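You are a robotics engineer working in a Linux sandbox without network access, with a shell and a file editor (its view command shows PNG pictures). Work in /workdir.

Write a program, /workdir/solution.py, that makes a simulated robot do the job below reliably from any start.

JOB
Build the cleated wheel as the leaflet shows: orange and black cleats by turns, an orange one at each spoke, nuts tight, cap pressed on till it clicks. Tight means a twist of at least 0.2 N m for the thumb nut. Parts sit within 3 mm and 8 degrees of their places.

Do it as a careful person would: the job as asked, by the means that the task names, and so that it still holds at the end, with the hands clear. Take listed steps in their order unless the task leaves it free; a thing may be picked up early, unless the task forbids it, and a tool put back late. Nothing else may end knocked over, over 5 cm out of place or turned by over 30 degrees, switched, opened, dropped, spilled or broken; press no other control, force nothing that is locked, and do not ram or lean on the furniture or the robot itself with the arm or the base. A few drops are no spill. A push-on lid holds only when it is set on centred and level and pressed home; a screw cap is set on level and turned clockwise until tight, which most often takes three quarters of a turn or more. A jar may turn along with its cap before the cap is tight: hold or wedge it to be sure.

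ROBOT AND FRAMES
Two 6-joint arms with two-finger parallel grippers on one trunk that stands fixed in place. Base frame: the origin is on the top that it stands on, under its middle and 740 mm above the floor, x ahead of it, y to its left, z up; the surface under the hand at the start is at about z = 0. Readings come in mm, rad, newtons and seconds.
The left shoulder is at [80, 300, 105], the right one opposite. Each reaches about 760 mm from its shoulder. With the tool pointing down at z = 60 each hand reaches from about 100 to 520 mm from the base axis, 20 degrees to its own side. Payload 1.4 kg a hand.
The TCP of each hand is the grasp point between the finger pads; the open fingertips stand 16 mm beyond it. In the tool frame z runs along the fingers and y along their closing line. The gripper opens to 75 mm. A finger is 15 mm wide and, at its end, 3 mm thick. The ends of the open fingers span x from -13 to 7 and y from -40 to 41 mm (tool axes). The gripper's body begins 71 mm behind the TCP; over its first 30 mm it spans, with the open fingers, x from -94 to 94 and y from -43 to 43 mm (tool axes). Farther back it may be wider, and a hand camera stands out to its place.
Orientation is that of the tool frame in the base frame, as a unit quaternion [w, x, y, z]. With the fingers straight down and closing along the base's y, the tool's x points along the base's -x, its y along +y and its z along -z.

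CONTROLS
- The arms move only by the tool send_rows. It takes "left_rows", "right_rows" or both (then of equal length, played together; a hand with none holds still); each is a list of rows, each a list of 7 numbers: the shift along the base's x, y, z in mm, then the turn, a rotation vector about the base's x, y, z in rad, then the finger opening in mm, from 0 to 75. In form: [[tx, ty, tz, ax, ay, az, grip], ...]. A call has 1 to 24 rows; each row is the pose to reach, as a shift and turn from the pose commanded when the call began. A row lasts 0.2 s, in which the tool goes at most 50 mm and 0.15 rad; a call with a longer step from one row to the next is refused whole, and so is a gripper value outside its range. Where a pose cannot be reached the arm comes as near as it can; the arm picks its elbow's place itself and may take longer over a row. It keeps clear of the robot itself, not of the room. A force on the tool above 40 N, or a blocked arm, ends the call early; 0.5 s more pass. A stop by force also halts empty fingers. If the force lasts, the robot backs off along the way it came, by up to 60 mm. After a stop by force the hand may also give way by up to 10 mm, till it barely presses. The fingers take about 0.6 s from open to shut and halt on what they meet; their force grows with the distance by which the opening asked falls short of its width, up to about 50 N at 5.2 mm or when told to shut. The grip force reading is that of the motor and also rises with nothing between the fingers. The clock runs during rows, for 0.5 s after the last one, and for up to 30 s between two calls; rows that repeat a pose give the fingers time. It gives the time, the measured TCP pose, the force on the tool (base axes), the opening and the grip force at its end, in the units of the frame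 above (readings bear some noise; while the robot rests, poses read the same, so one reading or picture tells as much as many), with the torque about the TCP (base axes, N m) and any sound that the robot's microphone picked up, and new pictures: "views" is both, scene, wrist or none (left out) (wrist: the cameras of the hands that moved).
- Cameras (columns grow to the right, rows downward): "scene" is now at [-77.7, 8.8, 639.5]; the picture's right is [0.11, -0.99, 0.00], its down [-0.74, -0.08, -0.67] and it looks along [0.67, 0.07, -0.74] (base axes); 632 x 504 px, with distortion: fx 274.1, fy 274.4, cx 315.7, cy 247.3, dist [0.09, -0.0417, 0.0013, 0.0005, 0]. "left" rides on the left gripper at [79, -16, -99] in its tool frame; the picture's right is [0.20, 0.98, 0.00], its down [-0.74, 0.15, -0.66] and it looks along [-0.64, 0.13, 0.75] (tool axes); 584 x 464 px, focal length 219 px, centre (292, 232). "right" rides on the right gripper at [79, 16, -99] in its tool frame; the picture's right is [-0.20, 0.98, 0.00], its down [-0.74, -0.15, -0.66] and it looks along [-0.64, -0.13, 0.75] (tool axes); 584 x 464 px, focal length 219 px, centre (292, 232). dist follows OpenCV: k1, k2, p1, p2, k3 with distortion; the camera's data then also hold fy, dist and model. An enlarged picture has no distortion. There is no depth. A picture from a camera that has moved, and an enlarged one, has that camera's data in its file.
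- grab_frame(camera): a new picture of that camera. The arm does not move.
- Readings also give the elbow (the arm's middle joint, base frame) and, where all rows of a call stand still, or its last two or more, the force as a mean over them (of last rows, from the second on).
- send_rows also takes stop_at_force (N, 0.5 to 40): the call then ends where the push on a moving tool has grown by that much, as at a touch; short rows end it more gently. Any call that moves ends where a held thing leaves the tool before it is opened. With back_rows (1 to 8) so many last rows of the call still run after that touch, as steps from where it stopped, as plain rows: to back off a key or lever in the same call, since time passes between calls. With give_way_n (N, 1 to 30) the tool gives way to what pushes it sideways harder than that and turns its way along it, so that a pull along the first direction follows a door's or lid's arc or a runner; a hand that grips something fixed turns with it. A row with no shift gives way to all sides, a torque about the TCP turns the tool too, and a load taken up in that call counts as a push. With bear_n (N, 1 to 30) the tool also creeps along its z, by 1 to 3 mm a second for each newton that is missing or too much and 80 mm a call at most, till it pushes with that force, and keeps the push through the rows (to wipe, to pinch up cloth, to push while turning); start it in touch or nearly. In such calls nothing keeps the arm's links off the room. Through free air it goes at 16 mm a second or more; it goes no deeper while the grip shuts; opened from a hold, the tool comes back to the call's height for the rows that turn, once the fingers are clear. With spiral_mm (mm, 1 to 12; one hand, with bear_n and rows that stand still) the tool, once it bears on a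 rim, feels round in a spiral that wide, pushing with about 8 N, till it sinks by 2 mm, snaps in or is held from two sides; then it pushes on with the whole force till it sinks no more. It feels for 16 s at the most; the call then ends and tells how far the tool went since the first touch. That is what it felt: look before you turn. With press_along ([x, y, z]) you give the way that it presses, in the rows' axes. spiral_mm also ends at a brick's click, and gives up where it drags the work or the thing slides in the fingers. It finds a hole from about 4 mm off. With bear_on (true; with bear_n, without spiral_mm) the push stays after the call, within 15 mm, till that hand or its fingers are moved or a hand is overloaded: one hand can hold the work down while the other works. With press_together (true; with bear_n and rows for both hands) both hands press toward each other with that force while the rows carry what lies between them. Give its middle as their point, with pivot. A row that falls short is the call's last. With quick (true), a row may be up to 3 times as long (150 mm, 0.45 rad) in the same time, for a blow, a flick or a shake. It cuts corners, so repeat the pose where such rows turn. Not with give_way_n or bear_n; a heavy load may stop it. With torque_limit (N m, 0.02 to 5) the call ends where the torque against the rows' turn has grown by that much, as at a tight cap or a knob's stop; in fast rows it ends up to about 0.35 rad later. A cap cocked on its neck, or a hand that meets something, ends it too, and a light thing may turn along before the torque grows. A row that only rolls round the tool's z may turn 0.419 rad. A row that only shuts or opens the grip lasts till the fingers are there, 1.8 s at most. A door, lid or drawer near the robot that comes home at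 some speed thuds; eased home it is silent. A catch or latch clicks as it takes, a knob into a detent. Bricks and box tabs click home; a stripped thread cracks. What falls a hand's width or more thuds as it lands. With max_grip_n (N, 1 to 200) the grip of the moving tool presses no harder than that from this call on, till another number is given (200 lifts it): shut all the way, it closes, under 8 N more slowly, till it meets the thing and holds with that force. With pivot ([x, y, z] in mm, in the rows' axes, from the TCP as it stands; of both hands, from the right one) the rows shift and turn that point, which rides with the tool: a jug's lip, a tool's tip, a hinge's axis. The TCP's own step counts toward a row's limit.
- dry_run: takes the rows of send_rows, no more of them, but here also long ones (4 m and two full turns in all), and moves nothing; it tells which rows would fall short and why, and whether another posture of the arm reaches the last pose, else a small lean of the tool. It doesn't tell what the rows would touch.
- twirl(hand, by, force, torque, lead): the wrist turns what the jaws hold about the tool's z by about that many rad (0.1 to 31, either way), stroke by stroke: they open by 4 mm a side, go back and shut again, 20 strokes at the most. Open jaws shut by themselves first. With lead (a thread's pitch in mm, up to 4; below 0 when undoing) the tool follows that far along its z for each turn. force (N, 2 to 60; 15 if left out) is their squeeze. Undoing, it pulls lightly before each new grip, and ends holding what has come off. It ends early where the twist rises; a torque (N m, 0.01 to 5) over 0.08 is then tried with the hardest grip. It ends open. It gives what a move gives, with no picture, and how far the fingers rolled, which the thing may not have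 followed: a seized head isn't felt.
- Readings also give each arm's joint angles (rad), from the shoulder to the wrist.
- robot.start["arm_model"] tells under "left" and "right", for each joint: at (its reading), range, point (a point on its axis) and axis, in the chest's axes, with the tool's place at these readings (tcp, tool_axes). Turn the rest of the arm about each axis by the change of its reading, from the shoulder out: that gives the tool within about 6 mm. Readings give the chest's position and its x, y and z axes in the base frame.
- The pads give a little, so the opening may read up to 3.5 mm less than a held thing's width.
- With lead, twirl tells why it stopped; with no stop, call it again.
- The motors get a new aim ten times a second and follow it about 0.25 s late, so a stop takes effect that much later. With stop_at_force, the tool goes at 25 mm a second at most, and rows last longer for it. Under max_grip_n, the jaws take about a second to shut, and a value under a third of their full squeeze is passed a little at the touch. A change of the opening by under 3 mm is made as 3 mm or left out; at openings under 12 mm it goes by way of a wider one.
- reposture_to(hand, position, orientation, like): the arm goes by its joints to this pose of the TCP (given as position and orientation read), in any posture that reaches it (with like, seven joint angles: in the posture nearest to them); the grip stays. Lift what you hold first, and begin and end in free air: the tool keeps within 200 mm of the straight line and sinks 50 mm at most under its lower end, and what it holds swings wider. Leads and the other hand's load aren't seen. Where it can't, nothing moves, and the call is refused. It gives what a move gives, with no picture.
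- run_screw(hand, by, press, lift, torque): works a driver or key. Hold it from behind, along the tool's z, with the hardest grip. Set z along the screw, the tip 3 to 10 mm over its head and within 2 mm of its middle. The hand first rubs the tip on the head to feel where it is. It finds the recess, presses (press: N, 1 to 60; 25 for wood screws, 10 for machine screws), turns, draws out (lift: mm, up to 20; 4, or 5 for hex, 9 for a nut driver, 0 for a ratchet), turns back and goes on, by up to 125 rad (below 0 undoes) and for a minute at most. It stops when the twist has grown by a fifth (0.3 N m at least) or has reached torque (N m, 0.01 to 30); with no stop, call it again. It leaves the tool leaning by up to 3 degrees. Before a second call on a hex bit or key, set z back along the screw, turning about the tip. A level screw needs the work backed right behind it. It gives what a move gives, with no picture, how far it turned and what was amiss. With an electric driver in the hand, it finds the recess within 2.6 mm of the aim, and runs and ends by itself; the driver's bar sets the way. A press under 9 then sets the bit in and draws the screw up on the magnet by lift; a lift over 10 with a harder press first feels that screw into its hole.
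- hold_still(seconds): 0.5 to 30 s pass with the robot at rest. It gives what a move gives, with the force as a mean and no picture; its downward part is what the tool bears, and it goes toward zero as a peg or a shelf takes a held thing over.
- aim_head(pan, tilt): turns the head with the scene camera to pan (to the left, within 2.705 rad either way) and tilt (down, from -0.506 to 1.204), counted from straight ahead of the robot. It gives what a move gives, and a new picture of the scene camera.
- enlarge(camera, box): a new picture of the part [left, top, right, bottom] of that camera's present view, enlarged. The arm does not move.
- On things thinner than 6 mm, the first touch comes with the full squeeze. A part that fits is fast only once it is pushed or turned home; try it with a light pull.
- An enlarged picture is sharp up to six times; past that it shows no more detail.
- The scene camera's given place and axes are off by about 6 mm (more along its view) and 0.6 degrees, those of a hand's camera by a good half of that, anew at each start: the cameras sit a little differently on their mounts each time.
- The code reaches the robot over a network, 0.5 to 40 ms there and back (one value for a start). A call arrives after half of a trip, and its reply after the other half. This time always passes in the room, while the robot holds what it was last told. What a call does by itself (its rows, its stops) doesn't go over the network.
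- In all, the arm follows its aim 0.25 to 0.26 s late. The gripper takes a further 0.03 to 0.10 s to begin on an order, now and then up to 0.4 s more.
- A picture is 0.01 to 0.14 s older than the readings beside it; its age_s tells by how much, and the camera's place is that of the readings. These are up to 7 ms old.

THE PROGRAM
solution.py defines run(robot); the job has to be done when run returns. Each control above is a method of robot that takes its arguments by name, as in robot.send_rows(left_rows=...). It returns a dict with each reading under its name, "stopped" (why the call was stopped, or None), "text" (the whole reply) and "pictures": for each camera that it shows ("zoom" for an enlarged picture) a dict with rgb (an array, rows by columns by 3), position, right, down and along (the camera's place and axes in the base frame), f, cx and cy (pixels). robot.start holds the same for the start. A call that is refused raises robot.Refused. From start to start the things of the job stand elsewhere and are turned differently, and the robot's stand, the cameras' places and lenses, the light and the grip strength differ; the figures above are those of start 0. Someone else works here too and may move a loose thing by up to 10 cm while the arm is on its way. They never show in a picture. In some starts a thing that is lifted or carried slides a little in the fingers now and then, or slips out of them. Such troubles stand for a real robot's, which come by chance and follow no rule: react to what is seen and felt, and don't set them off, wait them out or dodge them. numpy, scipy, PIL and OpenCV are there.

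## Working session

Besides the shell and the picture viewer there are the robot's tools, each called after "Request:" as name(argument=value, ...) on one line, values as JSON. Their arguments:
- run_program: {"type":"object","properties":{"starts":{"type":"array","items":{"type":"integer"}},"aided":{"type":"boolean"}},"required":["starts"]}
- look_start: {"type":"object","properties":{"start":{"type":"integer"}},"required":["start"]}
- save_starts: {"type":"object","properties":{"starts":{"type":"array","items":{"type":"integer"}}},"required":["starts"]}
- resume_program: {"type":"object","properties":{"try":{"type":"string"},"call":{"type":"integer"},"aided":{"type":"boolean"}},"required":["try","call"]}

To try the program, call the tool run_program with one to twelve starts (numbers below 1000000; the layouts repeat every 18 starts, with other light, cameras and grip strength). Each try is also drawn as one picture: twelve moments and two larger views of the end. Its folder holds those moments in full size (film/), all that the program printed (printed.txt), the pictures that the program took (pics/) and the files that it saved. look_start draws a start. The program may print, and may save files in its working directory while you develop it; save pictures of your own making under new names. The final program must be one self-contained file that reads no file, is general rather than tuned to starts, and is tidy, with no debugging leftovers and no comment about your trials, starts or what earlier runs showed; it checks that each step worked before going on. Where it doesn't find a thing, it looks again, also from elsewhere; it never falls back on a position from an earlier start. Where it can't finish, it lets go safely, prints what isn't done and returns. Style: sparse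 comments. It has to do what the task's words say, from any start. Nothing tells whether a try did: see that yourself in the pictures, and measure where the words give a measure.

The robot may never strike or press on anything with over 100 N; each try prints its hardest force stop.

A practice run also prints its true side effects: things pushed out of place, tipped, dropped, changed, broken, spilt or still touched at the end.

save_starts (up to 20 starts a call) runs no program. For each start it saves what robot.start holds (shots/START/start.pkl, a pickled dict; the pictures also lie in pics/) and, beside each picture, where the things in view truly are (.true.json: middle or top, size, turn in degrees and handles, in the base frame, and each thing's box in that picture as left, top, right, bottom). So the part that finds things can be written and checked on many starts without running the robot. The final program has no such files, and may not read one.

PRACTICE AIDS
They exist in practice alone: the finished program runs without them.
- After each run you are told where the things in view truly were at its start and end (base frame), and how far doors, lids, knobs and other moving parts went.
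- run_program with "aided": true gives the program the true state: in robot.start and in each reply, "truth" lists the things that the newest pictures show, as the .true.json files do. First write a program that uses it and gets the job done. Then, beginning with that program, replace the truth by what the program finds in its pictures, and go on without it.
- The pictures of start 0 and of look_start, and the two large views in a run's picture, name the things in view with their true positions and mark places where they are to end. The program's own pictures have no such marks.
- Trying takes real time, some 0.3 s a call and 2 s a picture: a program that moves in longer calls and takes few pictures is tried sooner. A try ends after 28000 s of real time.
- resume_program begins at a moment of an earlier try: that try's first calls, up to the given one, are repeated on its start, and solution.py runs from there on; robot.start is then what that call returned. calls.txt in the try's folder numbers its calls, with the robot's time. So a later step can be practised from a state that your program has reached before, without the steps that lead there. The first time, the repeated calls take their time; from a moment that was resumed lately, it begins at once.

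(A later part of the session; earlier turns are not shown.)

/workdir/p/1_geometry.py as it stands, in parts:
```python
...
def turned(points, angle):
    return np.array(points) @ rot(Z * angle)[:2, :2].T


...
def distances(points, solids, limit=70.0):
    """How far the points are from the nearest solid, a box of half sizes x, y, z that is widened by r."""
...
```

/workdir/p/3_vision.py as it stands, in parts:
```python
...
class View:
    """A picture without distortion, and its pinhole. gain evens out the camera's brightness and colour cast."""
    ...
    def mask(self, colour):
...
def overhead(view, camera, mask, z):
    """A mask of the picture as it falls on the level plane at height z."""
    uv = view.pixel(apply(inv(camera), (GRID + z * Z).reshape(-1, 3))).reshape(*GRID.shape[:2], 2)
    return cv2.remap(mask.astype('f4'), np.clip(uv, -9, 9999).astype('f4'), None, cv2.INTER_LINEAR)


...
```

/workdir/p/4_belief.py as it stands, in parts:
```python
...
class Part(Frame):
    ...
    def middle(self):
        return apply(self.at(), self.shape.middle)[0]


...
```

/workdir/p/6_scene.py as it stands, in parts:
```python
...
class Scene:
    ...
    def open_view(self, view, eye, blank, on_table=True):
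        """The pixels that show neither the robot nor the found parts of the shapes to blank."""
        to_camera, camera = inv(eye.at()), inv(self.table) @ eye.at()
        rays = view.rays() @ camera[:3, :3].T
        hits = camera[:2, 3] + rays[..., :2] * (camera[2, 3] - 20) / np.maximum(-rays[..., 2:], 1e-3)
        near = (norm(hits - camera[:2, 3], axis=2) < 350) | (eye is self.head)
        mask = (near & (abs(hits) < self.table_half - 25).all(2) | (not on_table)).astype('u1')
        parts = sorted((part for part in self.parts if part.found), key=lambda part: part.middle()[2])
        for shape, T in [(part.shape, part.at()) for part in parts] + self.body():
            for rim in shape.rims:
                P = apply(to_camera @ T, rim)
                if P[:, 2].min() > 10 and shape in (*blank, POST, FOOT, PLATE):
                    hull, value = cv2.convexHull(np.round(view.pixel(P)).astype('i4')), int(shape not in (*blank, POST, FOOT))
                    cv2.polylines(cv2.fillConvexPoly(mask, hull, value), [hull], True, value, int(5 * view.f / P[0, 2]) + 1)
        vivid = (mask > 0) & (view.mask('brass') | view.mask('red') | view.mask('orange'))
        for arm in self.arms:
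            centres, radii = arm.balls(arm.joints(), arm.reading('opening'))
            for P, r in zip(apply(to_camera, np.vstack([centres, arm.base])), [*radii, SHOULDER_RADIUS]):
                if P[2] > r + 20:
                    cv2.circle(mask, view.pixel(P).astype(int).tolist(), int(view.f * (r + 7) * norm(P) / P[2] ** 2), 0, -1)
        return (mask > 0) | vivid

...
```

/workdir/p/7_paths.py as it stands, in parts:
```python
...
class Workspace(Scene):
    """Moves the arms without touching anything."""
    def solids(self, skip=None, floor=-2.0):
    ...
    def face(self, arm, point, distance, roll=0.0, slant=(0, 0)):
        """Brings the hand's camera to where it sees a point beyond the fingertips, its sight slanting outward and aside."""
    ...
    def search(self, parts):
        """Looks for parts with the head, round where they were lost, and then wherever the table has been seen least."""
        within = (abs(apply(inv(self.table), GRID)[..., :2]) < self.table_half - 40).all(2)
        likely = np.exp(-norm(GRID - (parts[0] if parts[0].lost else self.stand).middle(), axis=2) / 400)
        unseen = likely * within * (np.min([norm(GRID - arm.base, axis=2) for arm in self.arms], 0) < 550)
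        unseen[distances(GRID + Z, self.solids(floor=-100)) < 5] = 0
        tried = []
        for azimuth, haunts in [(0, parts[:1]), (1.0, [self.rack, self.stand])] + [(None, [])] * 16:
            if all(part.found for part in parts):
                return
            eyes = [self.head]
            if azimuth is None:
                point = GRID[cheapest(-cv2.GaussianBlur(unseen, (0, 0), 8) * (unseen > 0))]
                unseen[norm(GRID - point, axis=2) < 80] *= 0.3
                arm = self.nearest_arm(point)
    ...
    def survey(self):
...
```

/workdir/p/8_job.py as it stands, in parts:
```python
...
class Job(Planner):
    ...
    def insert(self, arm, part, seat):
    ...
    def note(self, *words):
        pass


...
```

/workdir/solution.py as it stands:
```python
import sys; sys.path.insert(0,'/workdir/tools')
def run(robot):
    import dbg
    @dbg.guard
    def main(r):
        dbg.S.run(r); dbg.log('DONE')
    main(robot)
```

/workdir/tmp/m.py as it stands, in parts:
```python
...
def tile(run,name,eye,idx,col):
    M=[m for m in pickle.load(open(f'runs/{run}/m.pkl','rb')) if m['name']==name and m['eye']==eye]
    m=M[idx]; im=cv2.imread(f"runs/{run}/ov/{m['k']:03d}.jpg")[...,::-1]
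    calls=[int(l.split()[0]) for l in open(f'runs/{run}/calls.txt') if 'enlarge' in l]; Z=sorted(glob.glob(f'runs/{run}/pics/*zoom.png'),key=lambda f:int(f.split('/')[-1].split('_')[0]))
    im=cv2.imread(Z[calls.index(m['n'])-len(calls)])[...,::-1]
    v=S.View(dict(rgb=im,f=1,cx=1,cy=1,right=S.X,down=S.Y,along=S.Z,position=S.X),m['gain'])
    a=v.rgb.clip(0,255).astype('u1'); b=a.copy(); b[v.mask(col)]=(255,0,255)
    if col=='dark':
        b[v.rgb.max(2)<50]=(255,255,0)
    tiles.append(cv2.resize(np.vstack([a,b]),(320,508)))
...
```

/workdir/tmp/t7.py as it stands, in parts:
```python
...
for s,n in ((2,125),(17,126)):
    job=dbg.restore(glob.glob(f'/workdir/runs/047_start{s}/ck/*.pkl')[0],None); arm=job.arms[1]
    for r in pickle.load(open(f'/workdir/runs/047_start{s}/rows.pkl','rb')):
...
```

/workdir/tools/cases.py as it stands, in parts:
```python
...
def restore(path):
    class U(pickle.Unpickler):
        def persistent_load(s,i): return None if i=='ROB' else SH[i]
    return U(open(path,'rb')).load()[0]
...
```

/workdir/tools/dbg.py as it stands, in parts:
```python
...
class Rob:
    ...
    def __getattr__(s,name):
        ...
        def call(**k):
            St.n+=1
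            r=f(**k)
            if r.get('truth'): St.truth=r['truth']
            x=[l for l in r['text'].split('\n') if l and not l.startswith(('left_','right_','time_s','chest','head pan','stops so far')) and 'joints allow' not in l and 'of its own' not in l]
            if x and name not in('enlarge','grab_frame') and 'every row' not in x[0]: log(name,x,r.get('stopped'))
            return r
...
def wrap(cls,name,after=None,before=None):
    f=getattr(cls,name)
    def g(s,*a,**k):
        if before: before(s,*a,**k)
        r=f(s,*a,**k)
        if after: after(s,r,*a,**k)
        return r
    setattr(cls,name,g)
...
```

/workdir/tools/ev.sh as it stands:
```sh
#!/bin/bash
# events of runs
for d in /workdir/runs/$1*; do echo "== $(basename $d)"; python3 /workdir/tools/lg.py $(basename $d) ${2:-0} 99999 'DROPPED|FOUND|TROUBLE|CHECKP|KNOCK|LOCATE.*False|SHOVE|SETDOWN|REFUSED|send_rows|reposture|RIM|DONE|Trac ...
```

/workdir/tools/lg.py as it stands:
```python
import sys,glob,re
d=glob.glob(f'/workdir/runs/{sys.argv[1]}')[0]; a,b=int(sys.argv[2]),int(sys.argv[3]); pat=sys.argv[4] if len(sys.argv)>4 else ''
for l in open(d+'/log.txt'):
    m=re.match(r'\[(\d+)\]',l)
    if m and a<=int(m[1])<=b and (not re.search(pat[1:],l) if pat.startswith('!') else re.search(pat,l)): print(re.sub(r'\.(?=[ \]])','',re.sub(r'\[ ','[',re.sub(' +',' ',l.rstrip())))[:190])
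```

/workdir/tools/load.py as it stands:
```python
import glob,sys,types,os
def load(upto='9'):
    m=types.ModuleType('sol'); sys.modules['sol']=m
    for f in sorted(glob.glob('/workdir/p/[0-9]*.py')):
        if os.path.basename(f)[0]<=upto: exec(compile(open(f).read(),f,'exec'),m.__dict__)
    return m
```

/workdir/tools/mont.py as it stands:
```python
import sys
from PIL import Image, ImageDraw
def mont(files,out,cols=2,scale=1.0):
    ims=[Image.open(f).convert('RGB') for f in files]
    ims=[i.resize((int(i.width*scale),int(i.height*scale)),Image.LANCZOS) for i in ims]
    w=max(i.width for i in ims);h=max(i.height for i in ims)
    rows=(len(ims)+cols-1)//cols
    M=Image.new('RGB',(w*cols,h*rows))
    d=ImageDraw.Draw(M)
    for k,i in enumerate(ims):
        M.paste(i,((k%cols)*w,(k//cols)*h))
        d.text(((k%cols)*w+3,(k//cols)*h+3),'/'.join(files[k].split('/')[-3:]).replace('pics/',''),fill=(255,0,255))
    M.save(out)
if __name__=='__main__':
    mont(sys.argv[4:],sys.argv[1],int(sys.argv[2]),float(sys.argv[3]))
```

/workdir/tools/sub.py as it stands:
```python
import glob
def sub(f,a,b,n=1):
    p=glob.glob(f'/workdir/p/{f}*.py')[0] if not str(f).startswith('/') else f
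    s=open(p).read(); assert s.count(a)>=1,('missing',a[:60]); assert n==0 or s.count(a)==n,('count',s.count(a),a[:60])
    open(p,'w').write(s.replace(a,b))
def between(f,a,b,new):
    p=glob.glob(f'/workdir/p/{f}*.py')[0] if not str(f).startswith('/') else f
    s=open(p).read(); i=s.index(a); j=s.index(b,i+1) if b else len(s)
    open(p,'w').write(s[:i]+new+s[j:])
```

```bash
cd /workdir; bash tools/ev.sh 068 0 3000 | sed -E 's/(\. [0-9]+;)+/./g' | grep . | paste - - | cut -c1-900; grep -n "plate" runs/068_start120/log.txt | cut -c1-170 | head -20; ls runs/068_start120/pics | head -8
```

```text
== 068_start118	.[499] RIM;.[551] RIM;.[1176] DONE;
== 068_start120	[123] DONE;
== 068_start122	.[117] send_rows ['stopped in row 5 (right hand): the held thing left the tool;[118] TROUBLE the right arm stopped: stopped in row 5 (right hand): the held thing left the tool;.[211] TROUBLE the orange is not where it was;[262] SETDOWN;[278] TROUBLE the orange is not where it was;x3 [322] TROUBLE something is in the way to the orange;[454] SHOVE;[462] TROUBLE the orange cannot be gripped where it lies;x3 [509] TROUBLE something is in the way to the orange;[655] SETDOWN;.[909] send_rows ['stopped in row 4 (right hand): the held thing left the tool;[910] TROUBLE the right arm stopped: stopped in row 4 (right hand): the held thing left the tool;.[1308] RIM;.[1859] DONE;
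== 068_start123	.[64] TROUBLE the drum is not where it was;.[616] send_rows ['stopped in row 5 (right hand): the held thing left the tool;[617] TROUBLE the right arm stopped: stopped in row 5 (right hand): the held thing left the tool;[638] LOCATE black [432 448 10] F;[653] LOCATE black [496 292 10] F;.[1229] send_rows ['stopped in row 3 (right hand): the force on the tool passed its limit at 40 N (the readings;[1230] TROUBLE the right arm stopped: stopped in row 3 (right hand): the force on the tool passed its limit at;.[1373] RIM;[1463] TROUBLE the cap is not in its place;[1517] SETDOWN;[1537] TROUBLE something is in the way to the cap;.[1662] DONE;
== 068_start124	.[1115] TROUBLE the bearing does not go home;.[1177] TROUBLE the cap is not where it was;.[1266] DONE;
== 068_start125	.[903] (row 3: the arm would meet the robot's body; short by 4.0 mm and 0.0 rad)"] None;[904] TROUBLE the right arm stopped: out of reach;.[1246] DONE;
== 068_start126	.[63] TROUBLE the drum is not where it was;.[483] RIM;.[1147] DONE;
== 068_start127	.[568] RIM;.[771] send_rows ['stopped in row 9 (right hand): the held thing left the tool;[772] TROUBLE the right arm stopped: stopped in row 9 (right hand): the held thing left the tool;.[1193] DONE;
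== 068_start128	.[394] RIM;.[765] (row 3: the arm would meet the robot's body; short by 12.0 mm and 0.0 rad)"] None;[766] TROUBLE the right arm stopped: out of reach;.[1144] DONE;
== 068_start129	.[1169] DONE;
58:[51] find clamp plate scene False [0. 0. 0. 0. 0.]
70:[59] find clamp plate scene False [0. 0. 0. 0. 0.]
74:[66] find clamp plate left False [0. 0. 0. 0. 0.]
75:[67] find clamp plate scene False [0. 0. 0. 0. 0.]
78:[72] find clamp plate right False [0. 0. 0. 0. 0.]
79:[73] find clamp plate scene False [0. 0. 0. 0. 0.]
82:[78] find clamp plate right False [0. 0. 0. 0. 0.]
83:[79] find clamp plate scene False [0. 0. 0. 0. 0.]
85:[82] find clamp plate right False [0. 0. 0. 0. 0.]
86:[83] find clamp plate scene False [0. 0. 0. 0. 0.]
89:[88] find clamp plate left False [0. 0. 0. 0. 0.]
90:[89] find clamp plate scene False [0. 0. 0. 0. 0.]
93:[94] find clamp plate right False [0. 0. 0. 0. 0.]
94:[95] find clamp plate scene False [0. 0. 0. 0. 0.]
97:[100] find clamp plate left False [0. 0. 0. 0. 0.]
98:[101] find clamp plate scene False [0. 0. 0. 0. 0.]
101:[106] find clamp plate right False [0. 0. 0. 0. 0.]
102:[107] find clamp plate scene False [0. 0. 0. 0. 0.]
105:[112] find clamp plate left False [0. 0. 0. 0. 0.]
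106:[113] find clamp plate scene False [0. 0. 0. 0. 0.]
000_left.json
000_left.png
000_right.json
000_right.png
000_scene.json
000_scene.png
001_zoom.json
001_zoom.png
```

```bash
cd /workdir; cat p/3_vision.py; grep -n "colours\|'blue'" p/2_shapes.py | cut -c1-220
```

```text
# ---------------------------------------------------------------- pictures

TABLE_COLOUR = (110, 140, 132)
GRID_STEP = 4
GRID = np.stack(np.meshgrid(np.arange(-500, 900, GRID_STEP), np.arange(-900, 900, GRID_STEP), 0, indexing='ij'), -1)[:, :, 0]


class View:
    """A picture without distortion, and its pinhole. gain evens out the camera's brightness and colour cast."""

    def __init__(self, picture, gain=None):
        rgb = np.ascontiguousarray(picture['rgb'], 'u1')
        self.f = float(picture['f'])
        self.centre = np.array([picture['cx'], picture['cy']]) - 0.5
        self.size = np.array(rgb.shape[1::-1])
        self.lens = np.array([[self.f, 0, self.centre[0]], [0, self.f, self.centre[1]], [0, 0, 1]])
        self.distortion = np.array(picture.get('dist', np.zeros(5)), float)
        if self.distortion.any():
            rgb = cv2.undistort(rgb, self.lens, self.distortion)
        if gain is None:
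            red, green, blue = rgb.transpose(2, 0, 1)
            table = rgb[(green > 1.1 * red) & (green > 0.9 * blue) & (green > 50)]
            gain = TABLE_COLOUR / np.median(table, 0) if len(table) > 500 else np.ones(3)
        self.gain = gain
        self.rgb = (rgb * gain).astype('f4')
        u, _, v = np.linalg.svd(np.array([picture['right'], picture['down'], picture['along']]).T)
        self.given = pose(u @ v, picture['position'])
        self.tone = np.sqrt(self.rgb + 10) * 10
        self.blurs, self.maps, self.masks = {}, {}, {}

    def pixel(self, P):
        return self.f * P[..., :2] / np.maximum(P[..., 2:], 1.0) + self.centre

    def shows(self, P, margin=4):
        uv = self.pixel(P)
        return (P[..., 2] > 1) & (uv > margin).all(-1) & (uv < self.size - 1 - margin).all(-1)

    def rays(self):
        pixels = np.stack(np.meshgrid(*map(np.arange, self.size)), -1)
        return np.dstack([(pixels - self.centre) / self.f, np.ones(pixels.shape[:2])])

    def blurred(self, sigma):
        if sigma not in self.blurs:
            self.blurs[sigma] = cv2.GaussianBlur(self.tone, (0, 0), sigma)
        return self.blurs[sigma]

    def mask(self, colour):
        if not self.masks:
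            rgb = cv2.GaussianBlur(self.rgb, (0, 0), 0.6)
            h, s, v = cv2.split(cv2.cvtColor(rgb, cv2.COLOR_RGB2HSV))
            table = (abs(h - 160) < 32) & (s > 0.08) & (s < 0.42) & (v > 55)
            self.masks = {'table': table,
                          'orange': (abs(h - 23) < 11) & (s > 0.5) & (v > 25),
                          'brass': (abs(h - 56) < 23) & (s > 0.46) & (v > 20),
                          'red': (abs(h - 178) > 165) & (s > 0.45) & (v > 35),
                          'blue': (abs(h - 218) < 22) & (s > 0.22) & (v > 30),
                          'pale': (s < 0.36) & (v > 115) & ((h < 90) | (s < 0.06)),
                          'glare': v > 215,
                          'dark': v < 68,
                          'black': (v < 60) & (np.ptp(rgb, axis=2) < 12),
                          'drab': ~table & ((s < 0.4) | (v < 45))}
        return ~self.masks[colour[4:]] if colour.startswith('not ') else self.masks[colour]

    def likeness(self, colour, distance):
        """From 0 to 1 for each pixel. Black is what is grey and much darker than the things round it."""
        if colour != 'black':
            return cv2.GaussianBlur(np.maximum(self.mask(colour), 0.5 * self.mask('glare')), (0, 0), 1)
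        if 'likeness' not in self.masks:
            red, green, blue = cv2.split(cv2.GaussianBlur(self.rgb, (0, 0), 1))
            grey = (green - red < 2 + 0.07 * green) & (red - blue < 4 + 0.6 * green) & (blue - red < 2 + 0.15 * green)
            light = np.clip(np.where(self.mask('table'), 0.8 * green, green), 1, 125)[::8, ::8]
            light = cv2.blur(ndimage.percentile_filter(light, 75, min(int(8 * self.f / distance), 35) | 1), (5, 5))
            self.masks['likeness'] = grey * np.clip((0.85 - green / cv2.resize(light, green.shape[::-1])) / 0.3, 0, 1)
        return self.masks['likeness']

    def steps(self, uv, normal, bright, span):
        """The four best steps of colour on each sample's normal: offsets in pixels and strengths up to 1."""
        stride = int(2 ** np.clip(np.floor(np.log2(span / 10)), 0, 3))
        n = int(span / stride) + 3
        s = np.arange(-n, n + 1) * stride
        line = uv[:, None] + s[:, None] * normal[:, None]
        side = stride * normal[:, None, ::-1] * (1, -1)
        lines = [cv2.remap(self.blurred(0.7 * stride), (line + k * side).astype('f4'), None, cv2.INTER_LINEAR,
                           borderMode=cv2.BORDER_REPLICATE) for k in range(-2, 3)]
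        profile = sum(lines) / 5
        slope = profile[:, 2:] - profile[:, :-2]
        size = norm(slope, axis=2)
        a, b, c = size[:, :-2], size[:, 1:-1], size[:, 2:]
        good = (b > a) & (b >= c) & (bright[:, None] * slope[:, 1:-1].sum(2) >= 0)
        good &= norm((lines[3] - lines[1])[:, 2:-2], axis=2) < 0.5 * b + 1.5
        offset = s[2:-2] + stride * 0.5 * (a - c) / np.minimum(a - 2 * b + c, -1e-6)
        strength = good * b ** 3 / (b ** 3 + 7.0 ** 3) * (0.6 + 0.4 * np.tanh(b / 30))
        best = np.argsort(-strength, axis=1)[:, :4]
        return np.take_along_axis(offset * good, best, 1), np.take_along_axis(strength, best, 1)

    def edge_maps(self, scale):
        """Nearness to an edge for each of eight directions of its normal, in cells of scale pixels."""
        if not self.maps:
            gx, gy = (cv2.Sobel(self.blurred(1.2), -1, *way) / 4 for way in ((1, 0), (0, 1)))
            xx, yy, xy = (np.einsum('ijk,ijk->ij', a, b) for a, b in ((gx, gx), (gy, gy), (gx, gy)))
            angle = np.arctan2(2 * xy, xx - yy)
            strength = (xx + yy) ** 1.5 / ((xx + yy) ** 1.5 + 5.0 ** 3)
            self.maps[0] = [(strength * np.maximum(np.cos(angle - float(a)), 0) ** 2).astype('f4') for a in angles(8)]
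        if scale not in self.maps:
            cell = np.ones((scale + 1, scale + 1), 'u1')
            maps = np.array([cv2.GaussianBlur(cv2.dilate(m, cell)[::scale, ::scale], (0, 0), 0.8) for m in self.maps[0]])
            self.maps[scale] = maps - 0.5 * maps.mean(0)
        return self.maps[scale]

    def rate(self, edges, poses, blur):
        """How well the edges lie on the picture's, within about blur pixels, at each of many poses."""
        edges = edges[::len(edges) // 200 + 1].astype('f4')
        scale = int(2 ** np.clip(np.round(np.log2(blur)), 1, 4))
        scores = []
        for T in np.array_split(poses.astype('f4'), len(poses) // 500 + 1):
            R = T[:, :3, :3].swapaxes(1, 2)
            P = edges[:, :3] @ R + T[:, None, :3, 3]
            n = normals(P, edges[:, 3:6] @ R)
            k = np.round(np.arctan2(n[..., 1], n[..., 0]) * 8 / np.pi).astype(int) % 8
            uv = (np.clip(self.pixel(P) + scale / 2, 0, self.size - 1) / scale).astype(int)
            scores.append((self.edge_maps(scale)[k, uv[..., 1], uv[..., 0]] * self.shows(P)).mean(1))
        return np.concatenate(scores)

    def fit(self, edges, T, x, prior, widths):
        """Changes x till the edges at T @ twist(x) lie on the picture's, searching ever narrower widths in mm.

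        prior is the information on x about zero. Gives x, the picture's information on it and each edge's support.
        """
        x = np.array(x, float)
        for width in widths:
            near = T @ twist(x + 1e-5 * np.eye(7, 6, -1))
            P = apply(near, edges[:, :3])
            uv, n = self.pixel(P), normals(P[0], edges[:, 3:6] @ near[0, :3, :3].T)
            J = ((uv[1:] - uv[0]) * n).sum(2).T / 1e-5
            sigma = max(width * self.f / max(np.median(P[0, :, 2]), 30), 0.8)
            offset, strength = self.steps(uv[0], n, edges[:, 6], 2.5 * sigma)
            first = x
            for _ in range(4):
                gap = offset - (J @ (x - first))[:, None]
                w = strength * np.exp(-0.5 * (gap / sigma) ** 2)
                support = w.max(1)
                w = w * w / np.maximum(support[:, None], 1e-9)
                w /= (w.sum(1, keepdims=True) + 0.25) * sigma ** 2 * (1 + len(edges) / 60)
                info = J.T @ (w.sum(1)[:, None] * J)
                x = x + solve(info + prior, J.T @ (w * gap).sum(1) - prior @ x)
        return x, info, support


def normals(P, D):
    """Picture normals of edges given in camera axes, pointing to their left."""
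    along = unit(D[..., :2] * P[..., 2:] - P[..., :2] * D[..., 2:])
    return np.stack([along[..., 1], -along[..., 0]], -1)


def overhead(view, camera, mask, z):
    """A mask of the picture as it falls on the level plane at height z."""
    uv = view.pixel(apply(inv(camera), (GRID + z * Z).reshape(-1, 3))).reshape(*GRID.shape[:2], 2)
    return cv2.remap(mask.astype('f4'), np.clip(uv, -9, 9999).astype('f4'), None, cv2.INTER_LINEAR)


def spots(view, camera, colours, yaws, open_view, count):
    """The poses on the table at which the picture is most like a pattern of colours, best first."""
    masks = [np.where(open_view, view.mask(colour), 0.7 * colour.startswith(('not', 'table'))) for colour, _, _ in colours]
    layers = [overhead(view, camera, mask, z) for mask, (_, z, _) in zip(masks, colours)]
    best, best_yaw = np.zeros((2, *GRID.shape[:2]))
    for yaw in yaws:
        score = 1
        for layer, (_, _, points) in zip(layers, colours):
            cells = np.round(turned(points, yaw) / GRID_STEP).astype(int)
            half = abs(cells).max()
            kernel = np.zeros((2 * half + 1, 2 * half + 1), 'f4')
            np.add.at(kernel, tuple((cells + half).T), 1 / len(cells))
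            score = score * cv2.filter2D(layer, -1, kernel, borderType=cv2.BORDER_CONSTANT)
        best_yaw[score > best] = yaw
        best = np.maximum(best, score)
    found = []
    while len(found) < count and best.max() > 0.2:
        i = cheapest(-best)
        found.append(shift(GRID[i]) @ turn(Z, best_yaw[i]))
        best[norm(GRID - GRID[i], axis=2) < 20 + norm(colours[0][2], axis=1).max()] = 0
    return found
26:    """A kind of part: edges to fit, a height field that hides them, colours to find it by, solids to keep clear of."""
37:        self.tubes, self.fillets, self.colours, self.solids = [], [], [], []
180:    s.colours = [('pale', 34, np.vstack([circle(35), circle(62)])), ('not pale', 34, circle(88)),
181:                 ('blue', 8, np.vstack([box(66, 50)[:4], box(50, 66)[:4], box(66, 66)[:4]]))]
213:    s.colours = [('pale', 46, circle(68)), ('pale', 46, circle(22)), ('not pale', 46, circle(92)),
235:    s.colours = [(colour, 45, [(2, -3), (2, 3), (7, 0), (13, -3), (13, 3), (length - 3, 0)])]
263:    s.colours = [('orange', 38, POCKETS[:6]), ('dark', 38, POCKETS[6:]),
283:    s.colours = [('blue', 4, circle(68)), ('blue', 4, circle(27)), ('not blue', 4, circle(86)),
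291:def round_shape(name, steps, rings, colours, head, foot, pitch=1.5):
303:    s.colours = colours
319:    s.colours = [('pale', 8, lattice([5], across)), ('pale', 100, lattice([57], across)),
```

View /workdir/runs/068_start120/pics/000_scene.png

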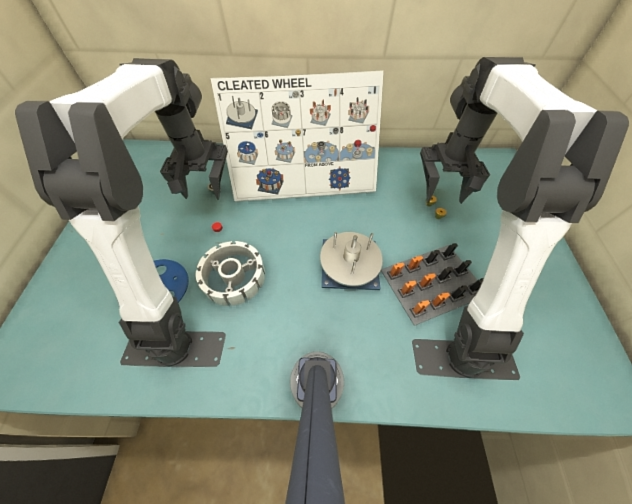

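```bash
cd /workdir; sed -n 270,335p p/2_shapes.py; ls shots | wc -l; ls shots | tr '\n' ' '; cat tools/smoke.py; ls runs/068_start120/pics | grep png | tr '\n' ' '
```

```text
    s = Shape('clamp plate', 77, 3, (0, 0, 4), 3)
    disc = s.within(76) & ~s.within(14.43)
    for r, z in ((76, 4), (76, 0.3), (18.9, 15.5), (14.43, 15.5), (14.43, 0.3)):
        s.ring(r, z)
    windows = polar(-45.7, THIRDS)
    for r, at in [(14.15, at) for at in windows] + [(3.7, at) for at in STUDS]:
        s.ring(r, 4, at)
        s.ring(r, 0.3, at)
        disc &= ~s.within(r, at)
    s.fill(disc, 0, 4)
    s.fill(disc & s.within(18.9), 0, 15.5)
    s.solid(0, 4, 76)
    s.solid(0, 16, 19)
    s.colours = [('blue', 4, circle(68)), ('blue', 4, circle(27)), ('not blue', 4, circle(86)),
                 ('not blue', 4, np.vstack([circle(7, 6) + at for at in windows]))]
    s.grips.add((0, 0, 11.5), 38, angles(36)[:12], (0, 10, 20, 28, 35, 42), pad=11)
    s.pressed_at((0, 0, 16), 30)
    s.weight = 1.6
    return s


def round_shape(name, steps, rings, colours, head, foot, pitch=1.5):
    """A turned part from its steps (radius, low, high) and the rings (radius, height, bright) that show on it.

    head and foot are the height and width to grip it at from above and from below.
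    """
    s = Shape(name, steps[-1][0] + 1, pitch, (0, 0, steps[-1][2] / 2), 24)
    for r, low, high in steps:
        s.tube(r, low + 1, high - 1)
        s.fill(s.within(r), low, high - 1)
        s.solid(low, high, r)
    for r, z, bright in rings:
        s.ring(r, z, bright=bright)
    s.colours = colours
    s.grips.add(head[0] * Z, head[1], [0], (0, 10, 20, 28, 35, 42, 45, 48), pad=10.5)
    s.grips.add(head[0] * Z, head[1], [0, 0.13], (*range(-52, 0, 7), *both_ways(60, 75, 90, 105)), pad=11, cost=0.5)
    s.grips.add(foot[0] * Z, foot[1], [0], (180, *both_ways(120, 132, 135, 138, 160)), pad=11, cost=0.5)
    s.grips.add(s.middle, steps[-1][2], [0], [90], pad=11, cost=0.8, rolls=(90, -90))
    s.lies(turn(Y, np.pi / 2 - np.arctan2(steps[-1][0] - steps[0][0], steps[-1][1])))
    s.lies(turn(Y, np.pi))
    return s


def leaflet_shape():
    s = Shape('leaflet', 1, 1)
    s.big = True
    s.solid(0, 300, half=(3, 212), lean=0.52)
    s.solid(0, 200, half=(50, 212), at=(165, 0))
    across = np.linspace(-200, 200, 21)
    s.colours = [('pale', 8, lattice([5], across)), ('pale', 100, lattice([57], across)),
                 ('table', 0, lattice([-12], across)), ('not pale', 8, lattice([0, 15], (-235, -225, 225, 235)))]
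    return s


def finger_shape():
    """In these axes x is the tool's x, y runs along the finger and z out from its pad."""
    s = Shape('finger', 72, 2)
    inner = [(5.9, 14.1), (-5, 13.9), (-20, 0.4), (-35, -17.9), (-47.3, -32.2), (-55.2, -42.3)]
    inner = [(x, y, 0.046 * (12.5 - y)) for x, y in inner]
    outer = [inner[0], (5.8, 14.1, 2.9), (5.5, -12.4, 7.8), (6, -49.1, 22.7)]
    for a, b in [*zip(inner, inner[1:]), *zip(outer, outer[1:])]:
        s.line(a, b)
    face = s.inside([corner[:2] for corner in inner] + [(-60, -70), (6, -70)])
    s.fill(face, 0.046 * (12.5 - s.y), np.interp(s.y, (-49, -12.4, 14), (22.7, 7.8, 2.9)))
    return s

18
0 1 10 11 12 13 14 15 16 17 2 3 4 5 6 7 8 9 import sys,os,pickle; sys.path.insert(0,'/workdir/tools')
os.makedirs('/workdir/tmp/smoke',exist_ok=True); os.chdir('/workdir/tmp/smoke')
import dbg
from dbg import S,np
class R:
    start=pickle.load(open('/workdir/shots/0/start.pkl','rb'))
    class Refused(Exception): pass
S.Eye.zoom=lambda s,*a:s.first
j=S.Job(R())
print([j.find(p,j.head,j.head.first) for p in j.parts[:10]])
for parts,seats in j.steps():
    if parts[0].found: print(parts[0].shape.name,j.finishing(parts[0],seats[0]).min().round(1),end='; ')
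000_left.png 000_right.png 000_scene.png 001_zoom.png 002_zoom.png 003_zoom.png 009_scene.png 010_scene.png 011_zoom.png 012_zoom.png 018_zoom.png 019_zoom.png 023_zoom.png 024_zoom.png 029_zoom.png 030_zoom.png 039_zoom.png 040_zoom.png 044_zoom.png 045_zoom.png 050_zoom.png 051_zoom.png 058_scene.png 059_zoom.png 060_zoom.png 061_zoom.png 062_zoom.png 068_scene.png 076_left.png 077_scene.png 083_right.png 084_scene.png 090_right.png 091_scene.png 094_right.png 095_scene.png 101_left.png 102_scene.png 108_right.png 109_scene.png 114_left.png 115_scene.png 120_right.png 121_scene.png 126_left.png 127_scene.png 132_right.png 133_scene.png 
```

```bash
cd /workdir; cat > tools/lp.py <<'E'
import sys,json; sys.path.insert(0,'/workdir/tools')
from load import load
S=load()
import numpy as np,cv2
def pic(f):
    d=json.load(open(f.replace('.png','.json'))); d['rgb']=cv2.imread(f)[...,::-1]; return d
E
python3 - <<'E'
import sys; sys.path.insert(0,'tools')
from lp import *
r='runs/068_start120/pics/'
print({k:v for k,v in pic(r+'000_scene.png').items() if k!='rgb'})
E
```

```text
{'position': [-86.2, 2.5, 627.9], 'right': [0.0331, -0.9995, 0.0], 'down': [-0.8326, -0.0276, -0.5531], 'along': [0.5528, 0.0183, -0.8331], 'f': 279.0, 'cx': 315.7, 'cy': 247.3, 'fy': 279.3, 'dist': [0.09, -0.0417, 0.0013, 0.0005, 0], 'model': 'radial', 'age_s': 0.029}
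```

```bash
cd /workdir; python3 - <<'E'
import sys; sys.path.insert(0,'tools')
from lp import *
r='runs/068_start120/pics/'
out=[]
for f0,f in (('000_scene','058_scene'),('000_left','076_left')):
    v0=S.View(pic(r+f0+'.png')); v=S.View(pic(r+f+'.png'),v0.gain); print(v0.gain)
    im=v.rgb.clip(0,255).astype('u1'); m=im.copy(); m[v.mask('blue')]=(255,0,255); m[v.mask('table')]//=2
    out.append(cv2.resize(np.hstack([im,m]),(1200,480)))
cv2.imwrite('tmp/a.png',np.vstack(out)[...,::-1])
E
```

```text
[0.80882353 0.81395349 0.81987578]
[0.83969466 0.84337349 0.84615385]
```

View /workdir/tmp/a.png

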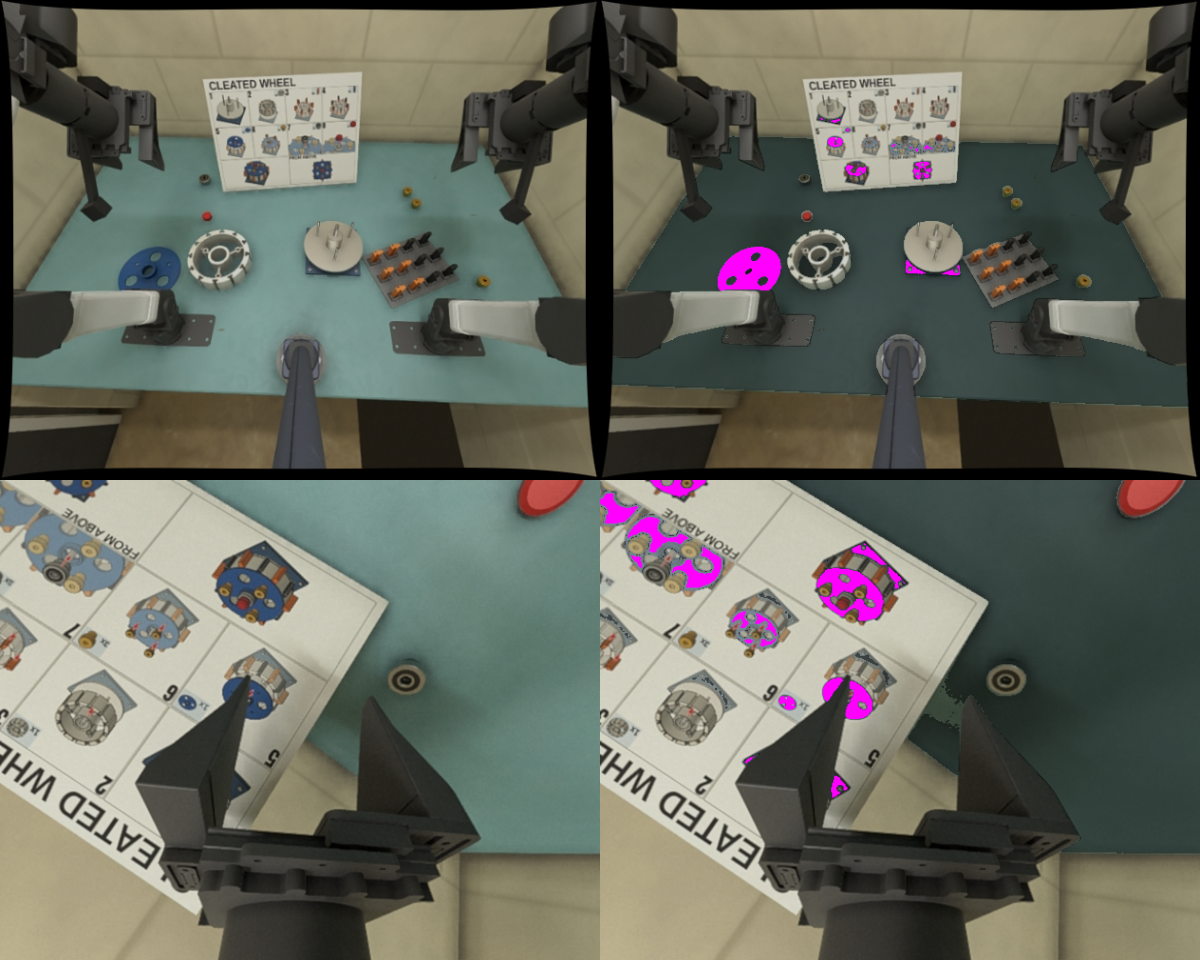

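```bash
cd /workdir; cat > tools/survey.py <<'E'
import sys; sys.path.insert(0,'/workdir/tools')
def run(robot):
    import dbg,cv2,os,numpy as np
    S=dbg.S
    def after(s,r,view,eye,blank,*a):
        im=view.rgb.clip(0,255).astype('u1'); im[~r]//=3
        os.makedirs('open',exist_ok=True); cv2.imwrite(f'open/{dbg.St.n}_{eye.name}.jpg',im[...,::-1])
    dbg.wrap(S.Scene,'open_view',after)
    @dbg.guard
    def main(r):
        j=S.Job(r); j.survey(); j.note('CK')
        dbg.log('SURVEY',[(p.shape.name,p.middle().round().tolist()) for p in j.parts[:10]])
    main(robot)
E
cp tools/survey.py solution.py; sed -n 336,360p p/2_shapes.py; grep -n "rims" p/2_shapes.py
```

```text
def robot_shapes():
    post, foot = Shape('camera post', 1, 1), Shape('foot of an arm', 1, 1)
    post.solid(0, 30, 52)
    post.solid(0, 500, half=(28, 28), lean=-0.38)
    foot.solid(-105, -95, half=(40, 102))
    foot.solid(-105, 35, 42)
    return post, foot


STAND, DRUM, RACK, PLATE = stand_shape(), drum_shape(), rack_shape(), plate_shape()
LEAFLET, FINGER, (POST, FOOT) = leaflet_shape(), finger_shape(), robot_shapes()
ORANGE, BLACK = cleat_shape('orange cleat', 25, 'orange', 0.23), cleat_shape('black cleat', 19, 'black', -0.1)
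NUT = round_shape('thumb nut', [(7.8, 0, 16), (12.8, 15, 25)],
                  [(12.35, 25, 0), (3.1, 25, 0), (12.8, 15, 0), (7.8, 0.5, 0), (3.5, 0, 0)],
                  [('brass', 24, circle(8)), ('not brass', 24, circle(32))], (20, 26), (6, 16))
BEARING = round_shape('bearing', [(14, 0, 13), (18, 12.5, 22)],
                      [(18, 21, 0), (13.4, 22, -1), (8, 22, 1), (5.3, 21, -1), (18, 12.5, 0), (14, 0.5, 0), (6, 0, 0)],
                      [('drab', 22, np.vstack([circle(7), circle(11), circle(14)])), ('table', 16, circle(36))],
                      (18, 36), (4, 28), 2)
CAP = round_shape('cap', [(12.82, 0, 16)], [(10.05, 16, 0), (12.82, 12.3, 0), (12.82, 0.5, 0), (6, 0, 0)],
                  [('red', 15, circle(7)), ('not red', 15, circle(30))], (9.5, 26), (5, 26))
BEARING.pressed_at((0, 0, 22), 24)
CAP.pressed_at((0, 0, 16), 8)
127:    def rims(self):
135:        return np.vstack(self.rims)
```

Request:
run_program(starts=[120])

```text
start 120: the program ran to its end; ended at 137 s after 119 calls; force stops 0; side effects: none; picture: runs/069_start120/film.png
truly, at the start (base frame, mm): wheel drum middle [229.0, 211.0, 23.0], turned -86.0 degrees; tall cleat middle [156.0, -224.0, 27.0], turned -66.0 degrees; low cleat middle [196.0, -316.0, 27.0], turned -66.0 degrees; tall cleat middle [176.0, -270.0, 27.0], turned -66.0 degrees; low cleat middle [216.0, -361.0, 27.0], turned -66.0 degrees; tall cleat middle [202.0, -204.0, 27.0], turned -66.0 degrees; low cleat middle [242.0, -295.0, 27.0], turned -66.0 degrees; tall cleat middle [222.0, -250.0, 27.0], turned -66.0 degrees; low cleat middle [262.0, -341.0, 27.0], turned -66.0 degrees; tall cleat middle [247.0, -184.0, 27.0], turned -66.0 degrees; low cleat middle [288.0,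 -275.0, 27.0], turned -66.0 degrees; tall cleat middle [267.0, -230.0, 27.0], turned -66.0 degrees; low cleat middle [308.0, -321.0, 27.0], turned -66.0 degrees; clamp plate middle [195.0, 391.0, 8.0], turned -89.0 degrees; flanged bearing middle [513.0, 319.0, 11.0], turned -73.0 degrees; thumb nut middle [436.0, -327.0, 13.0], turned -74.0 degrees
truly, at the end (base frame, mm): wheel drum middle [229.0, 211.0, 23.0], turned -86.0 degrees; tall cleat middle [156.0, -224.0, 27.0], turned -66.0 degrees; low cleat middle [196.0, -316.0, 27.0], turned -66.0 degrees; tall cleat middle [176.0, -270.0, 27.0], turned -66.0 degrees; low cleat middle [216.0, -361.0, 27.0], turned -66.0 degrees; tall cleat middle [202.0, -204.0, 27.0], turned -66.0 degrees; low cleat middle [242.0, -295.0, 27.0], turned -66.0 degrees; tall cleat middle [222.0, -250.0, 27.0], turned -66.0 degrees; low cleat middle [262.0, -341.0, 27.0], turned -66.0 degrees; tall cleat middle [247.0, -184.0, 27.0], turned -66.0 degrees; low cleat middle [288.0, -275.0, 27.0], turned -66.0 degrees; tall cleat middle [267.0, -230.0, 27.0], turned -66.0 degrees; low cleat middle [308.0, -321.0, 27.0], turned -66.0 degrees; clamp plate middle [195.0, 391.0, 8.0], turned -89.0 degrees; flanged bearing middle [513.0, 319.0, 11.0], turned -73.0 degrees; thumb nut middle [193.0, -440.0, 13.0], turned -117.0 degrees
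h(self.parts[3:10])
    ~~~~~~~~~~~^^^^^^^^^^^^^^^^^^
  File "/workdir/p/7_paths.py", line 222, in search
    raise Trouble('cannot find the ' + ', '.join(part.shape.name for part in parts if not part.found))
sol.Trouble: cannot find the clamp plate
```

```bash
cd /workdir/runs/069_start120; ls open | sort -n | tr '\n' ' '; python3 ../../tools/mont.py ../../tmp/a.jpg 3 0.62 $(ls open/*scene* | sort -t/ -k2 -n | sed -n '5,20p' | awk 'NR==3||NR==8||NR==12') $(ls open/*left* | sort -t/ -k2 -n | head -6)
```

```text
0_scene.jpg 1_scene.jpg 2_scene.jpg 8_scene.jpg 9_scene.jpg 10_scene.jpg 50_scene.jpg 51_scene.jpg 52_scene.jpg 53_scene.jpg 59_scene.jpg 66_left.jpg 67_scene.jpg 72_right.jpg 73_scene.jpg 78_right.jpg 79_scene.jpg 82_right.jpg 83_scene.jpg 88_left.jpg 89_scene.jpg 94_right.jpg 95_scene.jpg 100_left.jpg 101_scene.jpg 106_right.jpg 107_scene.jpg 112_left.jpg 113_scene.jpg 118_right.jpg 119_scene.jpg 
```

View /workdir/tmp/a.jpg

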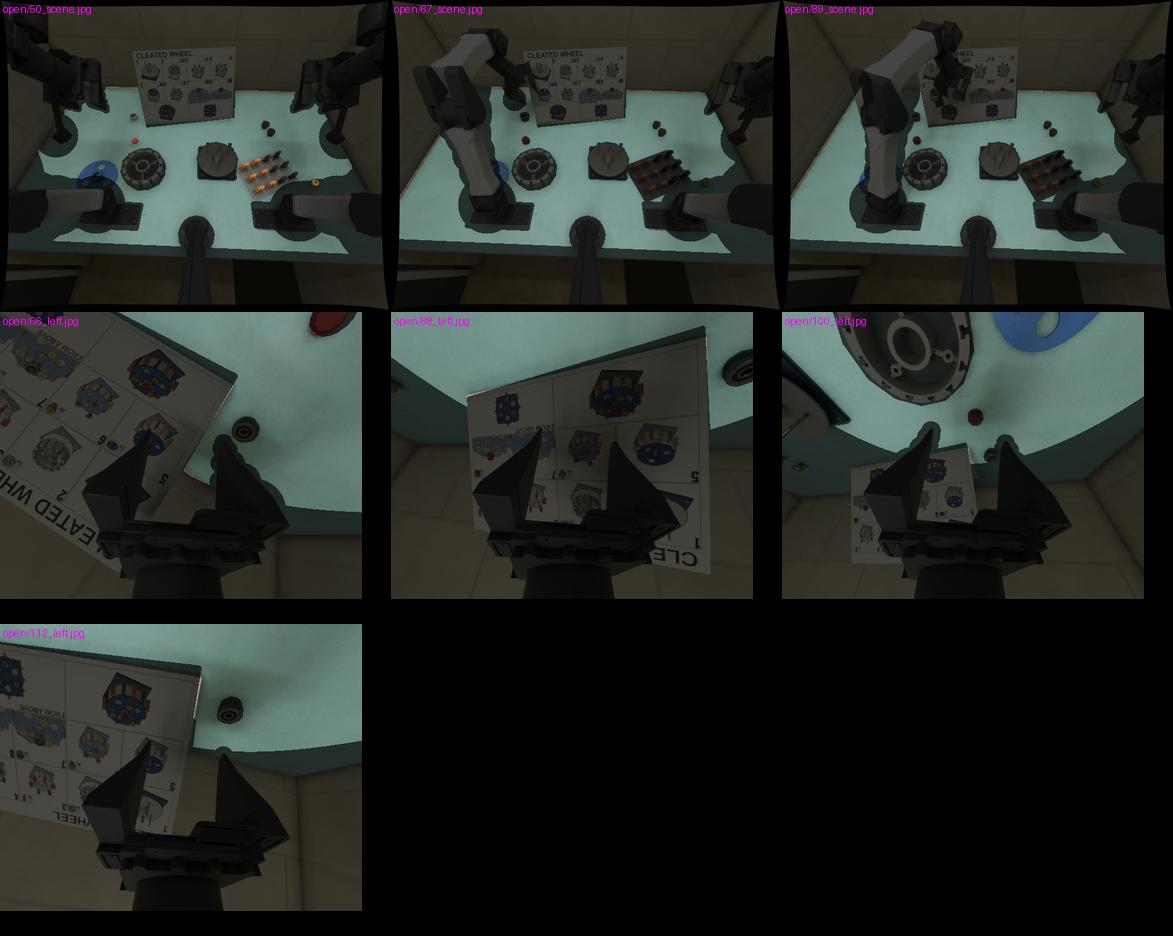

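```bash
cd /workdir; cat tools/cases.py | head -20; cat > tools/margins.py <<'E'
import sys,glob,os,re; sys.path.insert(0,'/workdir/tools')
from cases import *
import json,cv2,numpy as np
def pic(f):
    d=json.load(open(f.replace('.png','.json'))); d['rgb']=cv2.imread(f)[...,::-1]; return d
def score(view,camera,colours,T,open_view):
    masks=[np.where(open_view,view.mask(c),0.7*c.startswith(('not','table'))) for c,_,_ in colours]
    layers=[S.overhead(view,camera,m,z) for m,(_,z,_) in zip(masks,colours)]
    yaw=np.arctan2(T[1,0],T[0,0]); sc=1
    for layer,(_,_,points) in zip(layers,colours):
        cells=np.round(S.turned(points,yaw)/4).astype(int); half=abs(cells).max()
        k=np.zeros((2*half+1,)*2,'f4'); np.add.at(k,tuple((cells+half).T),1/len(cells))
        sc=sc*cv2.filter2D(layer,-1,k,borderType=cv2.BORDER_CONSTANT)
    return sc[np.linalg.norm(S.GRID-T[:3,3],axis=2)<15].max()
for d in sorted(glob.glob('/workdir/runs/059*')+glob.glob('/workdir/runs/06[178]*')):
    cks=sorted(int(os.path.basename(f)[:-4]) for f in glob.glob(d+'/ck/*.pkl'))
    if not cks: continue
    try:
        job=restore(f'{d}/ck/{cks[0]}.pkl')
        job=job[0] if isinstance(job,tuple) else job
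        calls=[l for l in open(d+'/calls.txt')][:cks[0]]
        n=sum('grab_frame' in l and 'scene' in l for l in calls)
        fs=sorted(glob.glob(d+'/pics/*_scene.png'),key=lambda f:int(os.path.basename(f).split('_')[0]))
        v=S.View(pic(fs[n]),S.View(pic(fs[0])).gain)
    except Exception as e: print(d,repr(e)); continue
    out=[]
    for p in job.parts[:10]:
        p.found=False
        cl=[c for c in job.cleats if c.parent is p]
        for c in cl: c.found=False
        out.append(score(v,job.head.at(),p.shape.colours,p.at(),job.open_view(v,job.head,S.SHAPES,p.shape is not S.LEAFLET)))
        for c in [p]+cl: c.found=True
    print(os.path.basename(d)[9:],int(d[-3:])%18,cks[0],' '.join(f'{s*100:3.0f}' for s in out))
E
head -3 runs/068_start118/calls.txt | cut -c1-200; python3 tools/margins.py
```

```text
import sys,glob,pickle,os; sys.path.insert(0,'/workdir/tools')
from load import load
S=load()
import numpy as np,cv2
np.set_printoptions(precision=2,suppress=True,linewidth=200)
SH={v.name:v for v in vars(S).values() if isinstance(v,S.Shape)}
def restore(path):
    class U(pickle.Unpickler):
        def persistent_load(s,i): return None if i=='ROB' else SH[i]
    return U(open(path,'rb')).load()[0]
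def cases(pat='056_*'):
    for f in sorted(glob.glob(f'/workdir/runs/{pat}/data/*.pkl')):
        c=pickle.load(open(f,'rb')); c['dir']=os.path.dirname(os.path.dirname(f)); c['name']=c['dir'].split('start')[1]+'/'+os.path.basename(f)[:-4]; yield c
def grid(ims,cols,scale,out='/workdir/tmp/a.png'):
    ims=[cv2.resize(np.clip(i,0,255).astype('u1'),(int(584*scale),int(464*scale)),interpolation=cv2.INTER_AREA) for i in ims]
    ims+=[ims[0]*0]*(-len(ims)%cols)
    cv2.imwrite(out,np.vstack([np.hstack(ims[k:k+cols]) for k in range(0,len(ims),cols)])[...,::-1])
1 2.4 s enlarge
2 2.6 s dry_run
3 4.8 s send_rows
100 10 54  69  47  69  78  66 100 100  99   0   0
101 11 55  77  45  60  98 100  97 100  98  96  98
102 12 56  70  49  63  88   7  72 100  97  92   0
103 13 65  38  19  77  17 100 100 100  70   0   0
104 14 54  58  45  65  81   0  95 100 100  88   0
105 15 54  61  48  71  75  78 100 100  99   0   0
106 16 54  57  45  74  83   0  93 100 100   0   0
107 17 71  68  49  56  89  26   6 100  82  90   0
108 0 54  86  47  69  83   8  98 100 100 100  37
109 1 69  39  47  73  76   0 100 100 100  60   0
110 2 54  82  47  74  75  62 100 100 100  70   0
111 3 54  77  49  78  67  67  99 100  70  75  71
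112 4 65  47  43  67  92  42  93 100 100   0   0
113 5 55  75  46  56  83  99 100 100 100  96  88
114 6 54  43  47  66  98   0 100  91 100  70   0
115 7 54  60  48  59  72  29  79 100 100 100   0
116 8 55  79  48  80  60  62  92 100 100 100  39
117 9 52  80  29  74  11 100 100  99  69  70   0
119 11 55  75  37  68  89 100  96 100  98  99  98
121 13 69  74  28  80   0 100 100 100  86   0   0
130 4 102  49  43  18  93  56  98 100 100   0   0
135 9 52  76  28  65  17 100  99  99  68  70   0
118 10 54  67  47  63  74  66 100 100 100   0   6
122 14 54  55  45  65  86   0  95 100 100  86   0
123 15 54  60  49  37  77  79 100 100  98   0   0
124 16 54  56  47  59  83   0  93 100 100   0   0
125 17 83  75  44  70  98   0  99 100  82  90   0
126 0 55  78  46  76  79   9  97 100 100 100  66
127 1 69  85  47  63  67   0 100 100 100  94   0
128 2 54  50  46  76  71  57 100 100 100  66   0
129 3 54  72  43  79  71  55  98 100  70  95  88
```

```bash
cd /workdir; python3 - <<'E'
import sys; sys.path.insert(0,'tools')
from sub import *
sub('6_',"(view.mask('brass') | view.mask('red') | view.mask('orange'))","np.any([view.mask(colour) for colour in ('brass', 'red', 'orange', 'blue')], 0)")
sub(7,"        unseen[distances(GRID + Z, self.solids(floor=-100)) < 5] = 0\n","""        unseen[np.min([distances(GRID + z * Z, self.solids(floor=-100)) for z in range(1, 250, 20)], 0) < 5] = 0
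""")
E
cp tools/survey.py solution.py; python3 - <<'E'
import sys; sys.path.insert(0,'/workdir/tools')
from cases import *
job=restore('/workdir/runs/059_start102/ck/56.pkl')
S.Workspace.make_room=lambda *a:None
S.Workspace.travel=lambda *a:None
for x in range(300,-181,-60):
    print(x,''.join('#' if job.face(job.arms[0],np.array([x,y,0.]),280) else '.' for y in range(700,-1,-50)))
E
grep -n "dry_run" runs/069_start120/log.txt | cut -c1-200 | head
```

```text
300 ###############
240 ###############
180 #######...#####
120 ######.....####
60 #####.......###
0 #####......####
-60 ######....#####
-120 ###############
-180 ###############
```

```bash
cd /workdir; python3 - <<'E'
import sys; sys.path.insert(0,'/workdir/tools')
from cases import *
job=restore('/workdir/runs/059_start102/ck/56.pkl')
S.Workspace.make_room=lambda *a:None
S.Workspace.travel=lambda *a:None
V=[(0,170,(0,0)),(0,220,(0,0.65)),(0,220,(0,-0.65)),(0,220,(-0.3,0)),(0,220,(-0.8,0)),(1,280,(0,0))]
for x in range(180,-121,-60):
    print('%4d'%x,*[''.join('#' if job.face(job.arms[a],np.array([x,y,0.]),d,0,sl) else '.' for y in range(500,99,-50)) for a,d,sl in V])
E
```

```text
 180 ######### ######### ######### ######### ######### #########
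 120 ######### ####.#### ####.#### ####.#### ####.#### #########
  60 ###...### ###...### ###...### ###...### ###...### #########
   0 ####.#### ###..#### ###..#### ###..#### ###..#### #########
 -60 ######### ######### ######### ######### ######### #########
-120 ######### ######### ######### ######### ######### .########
```

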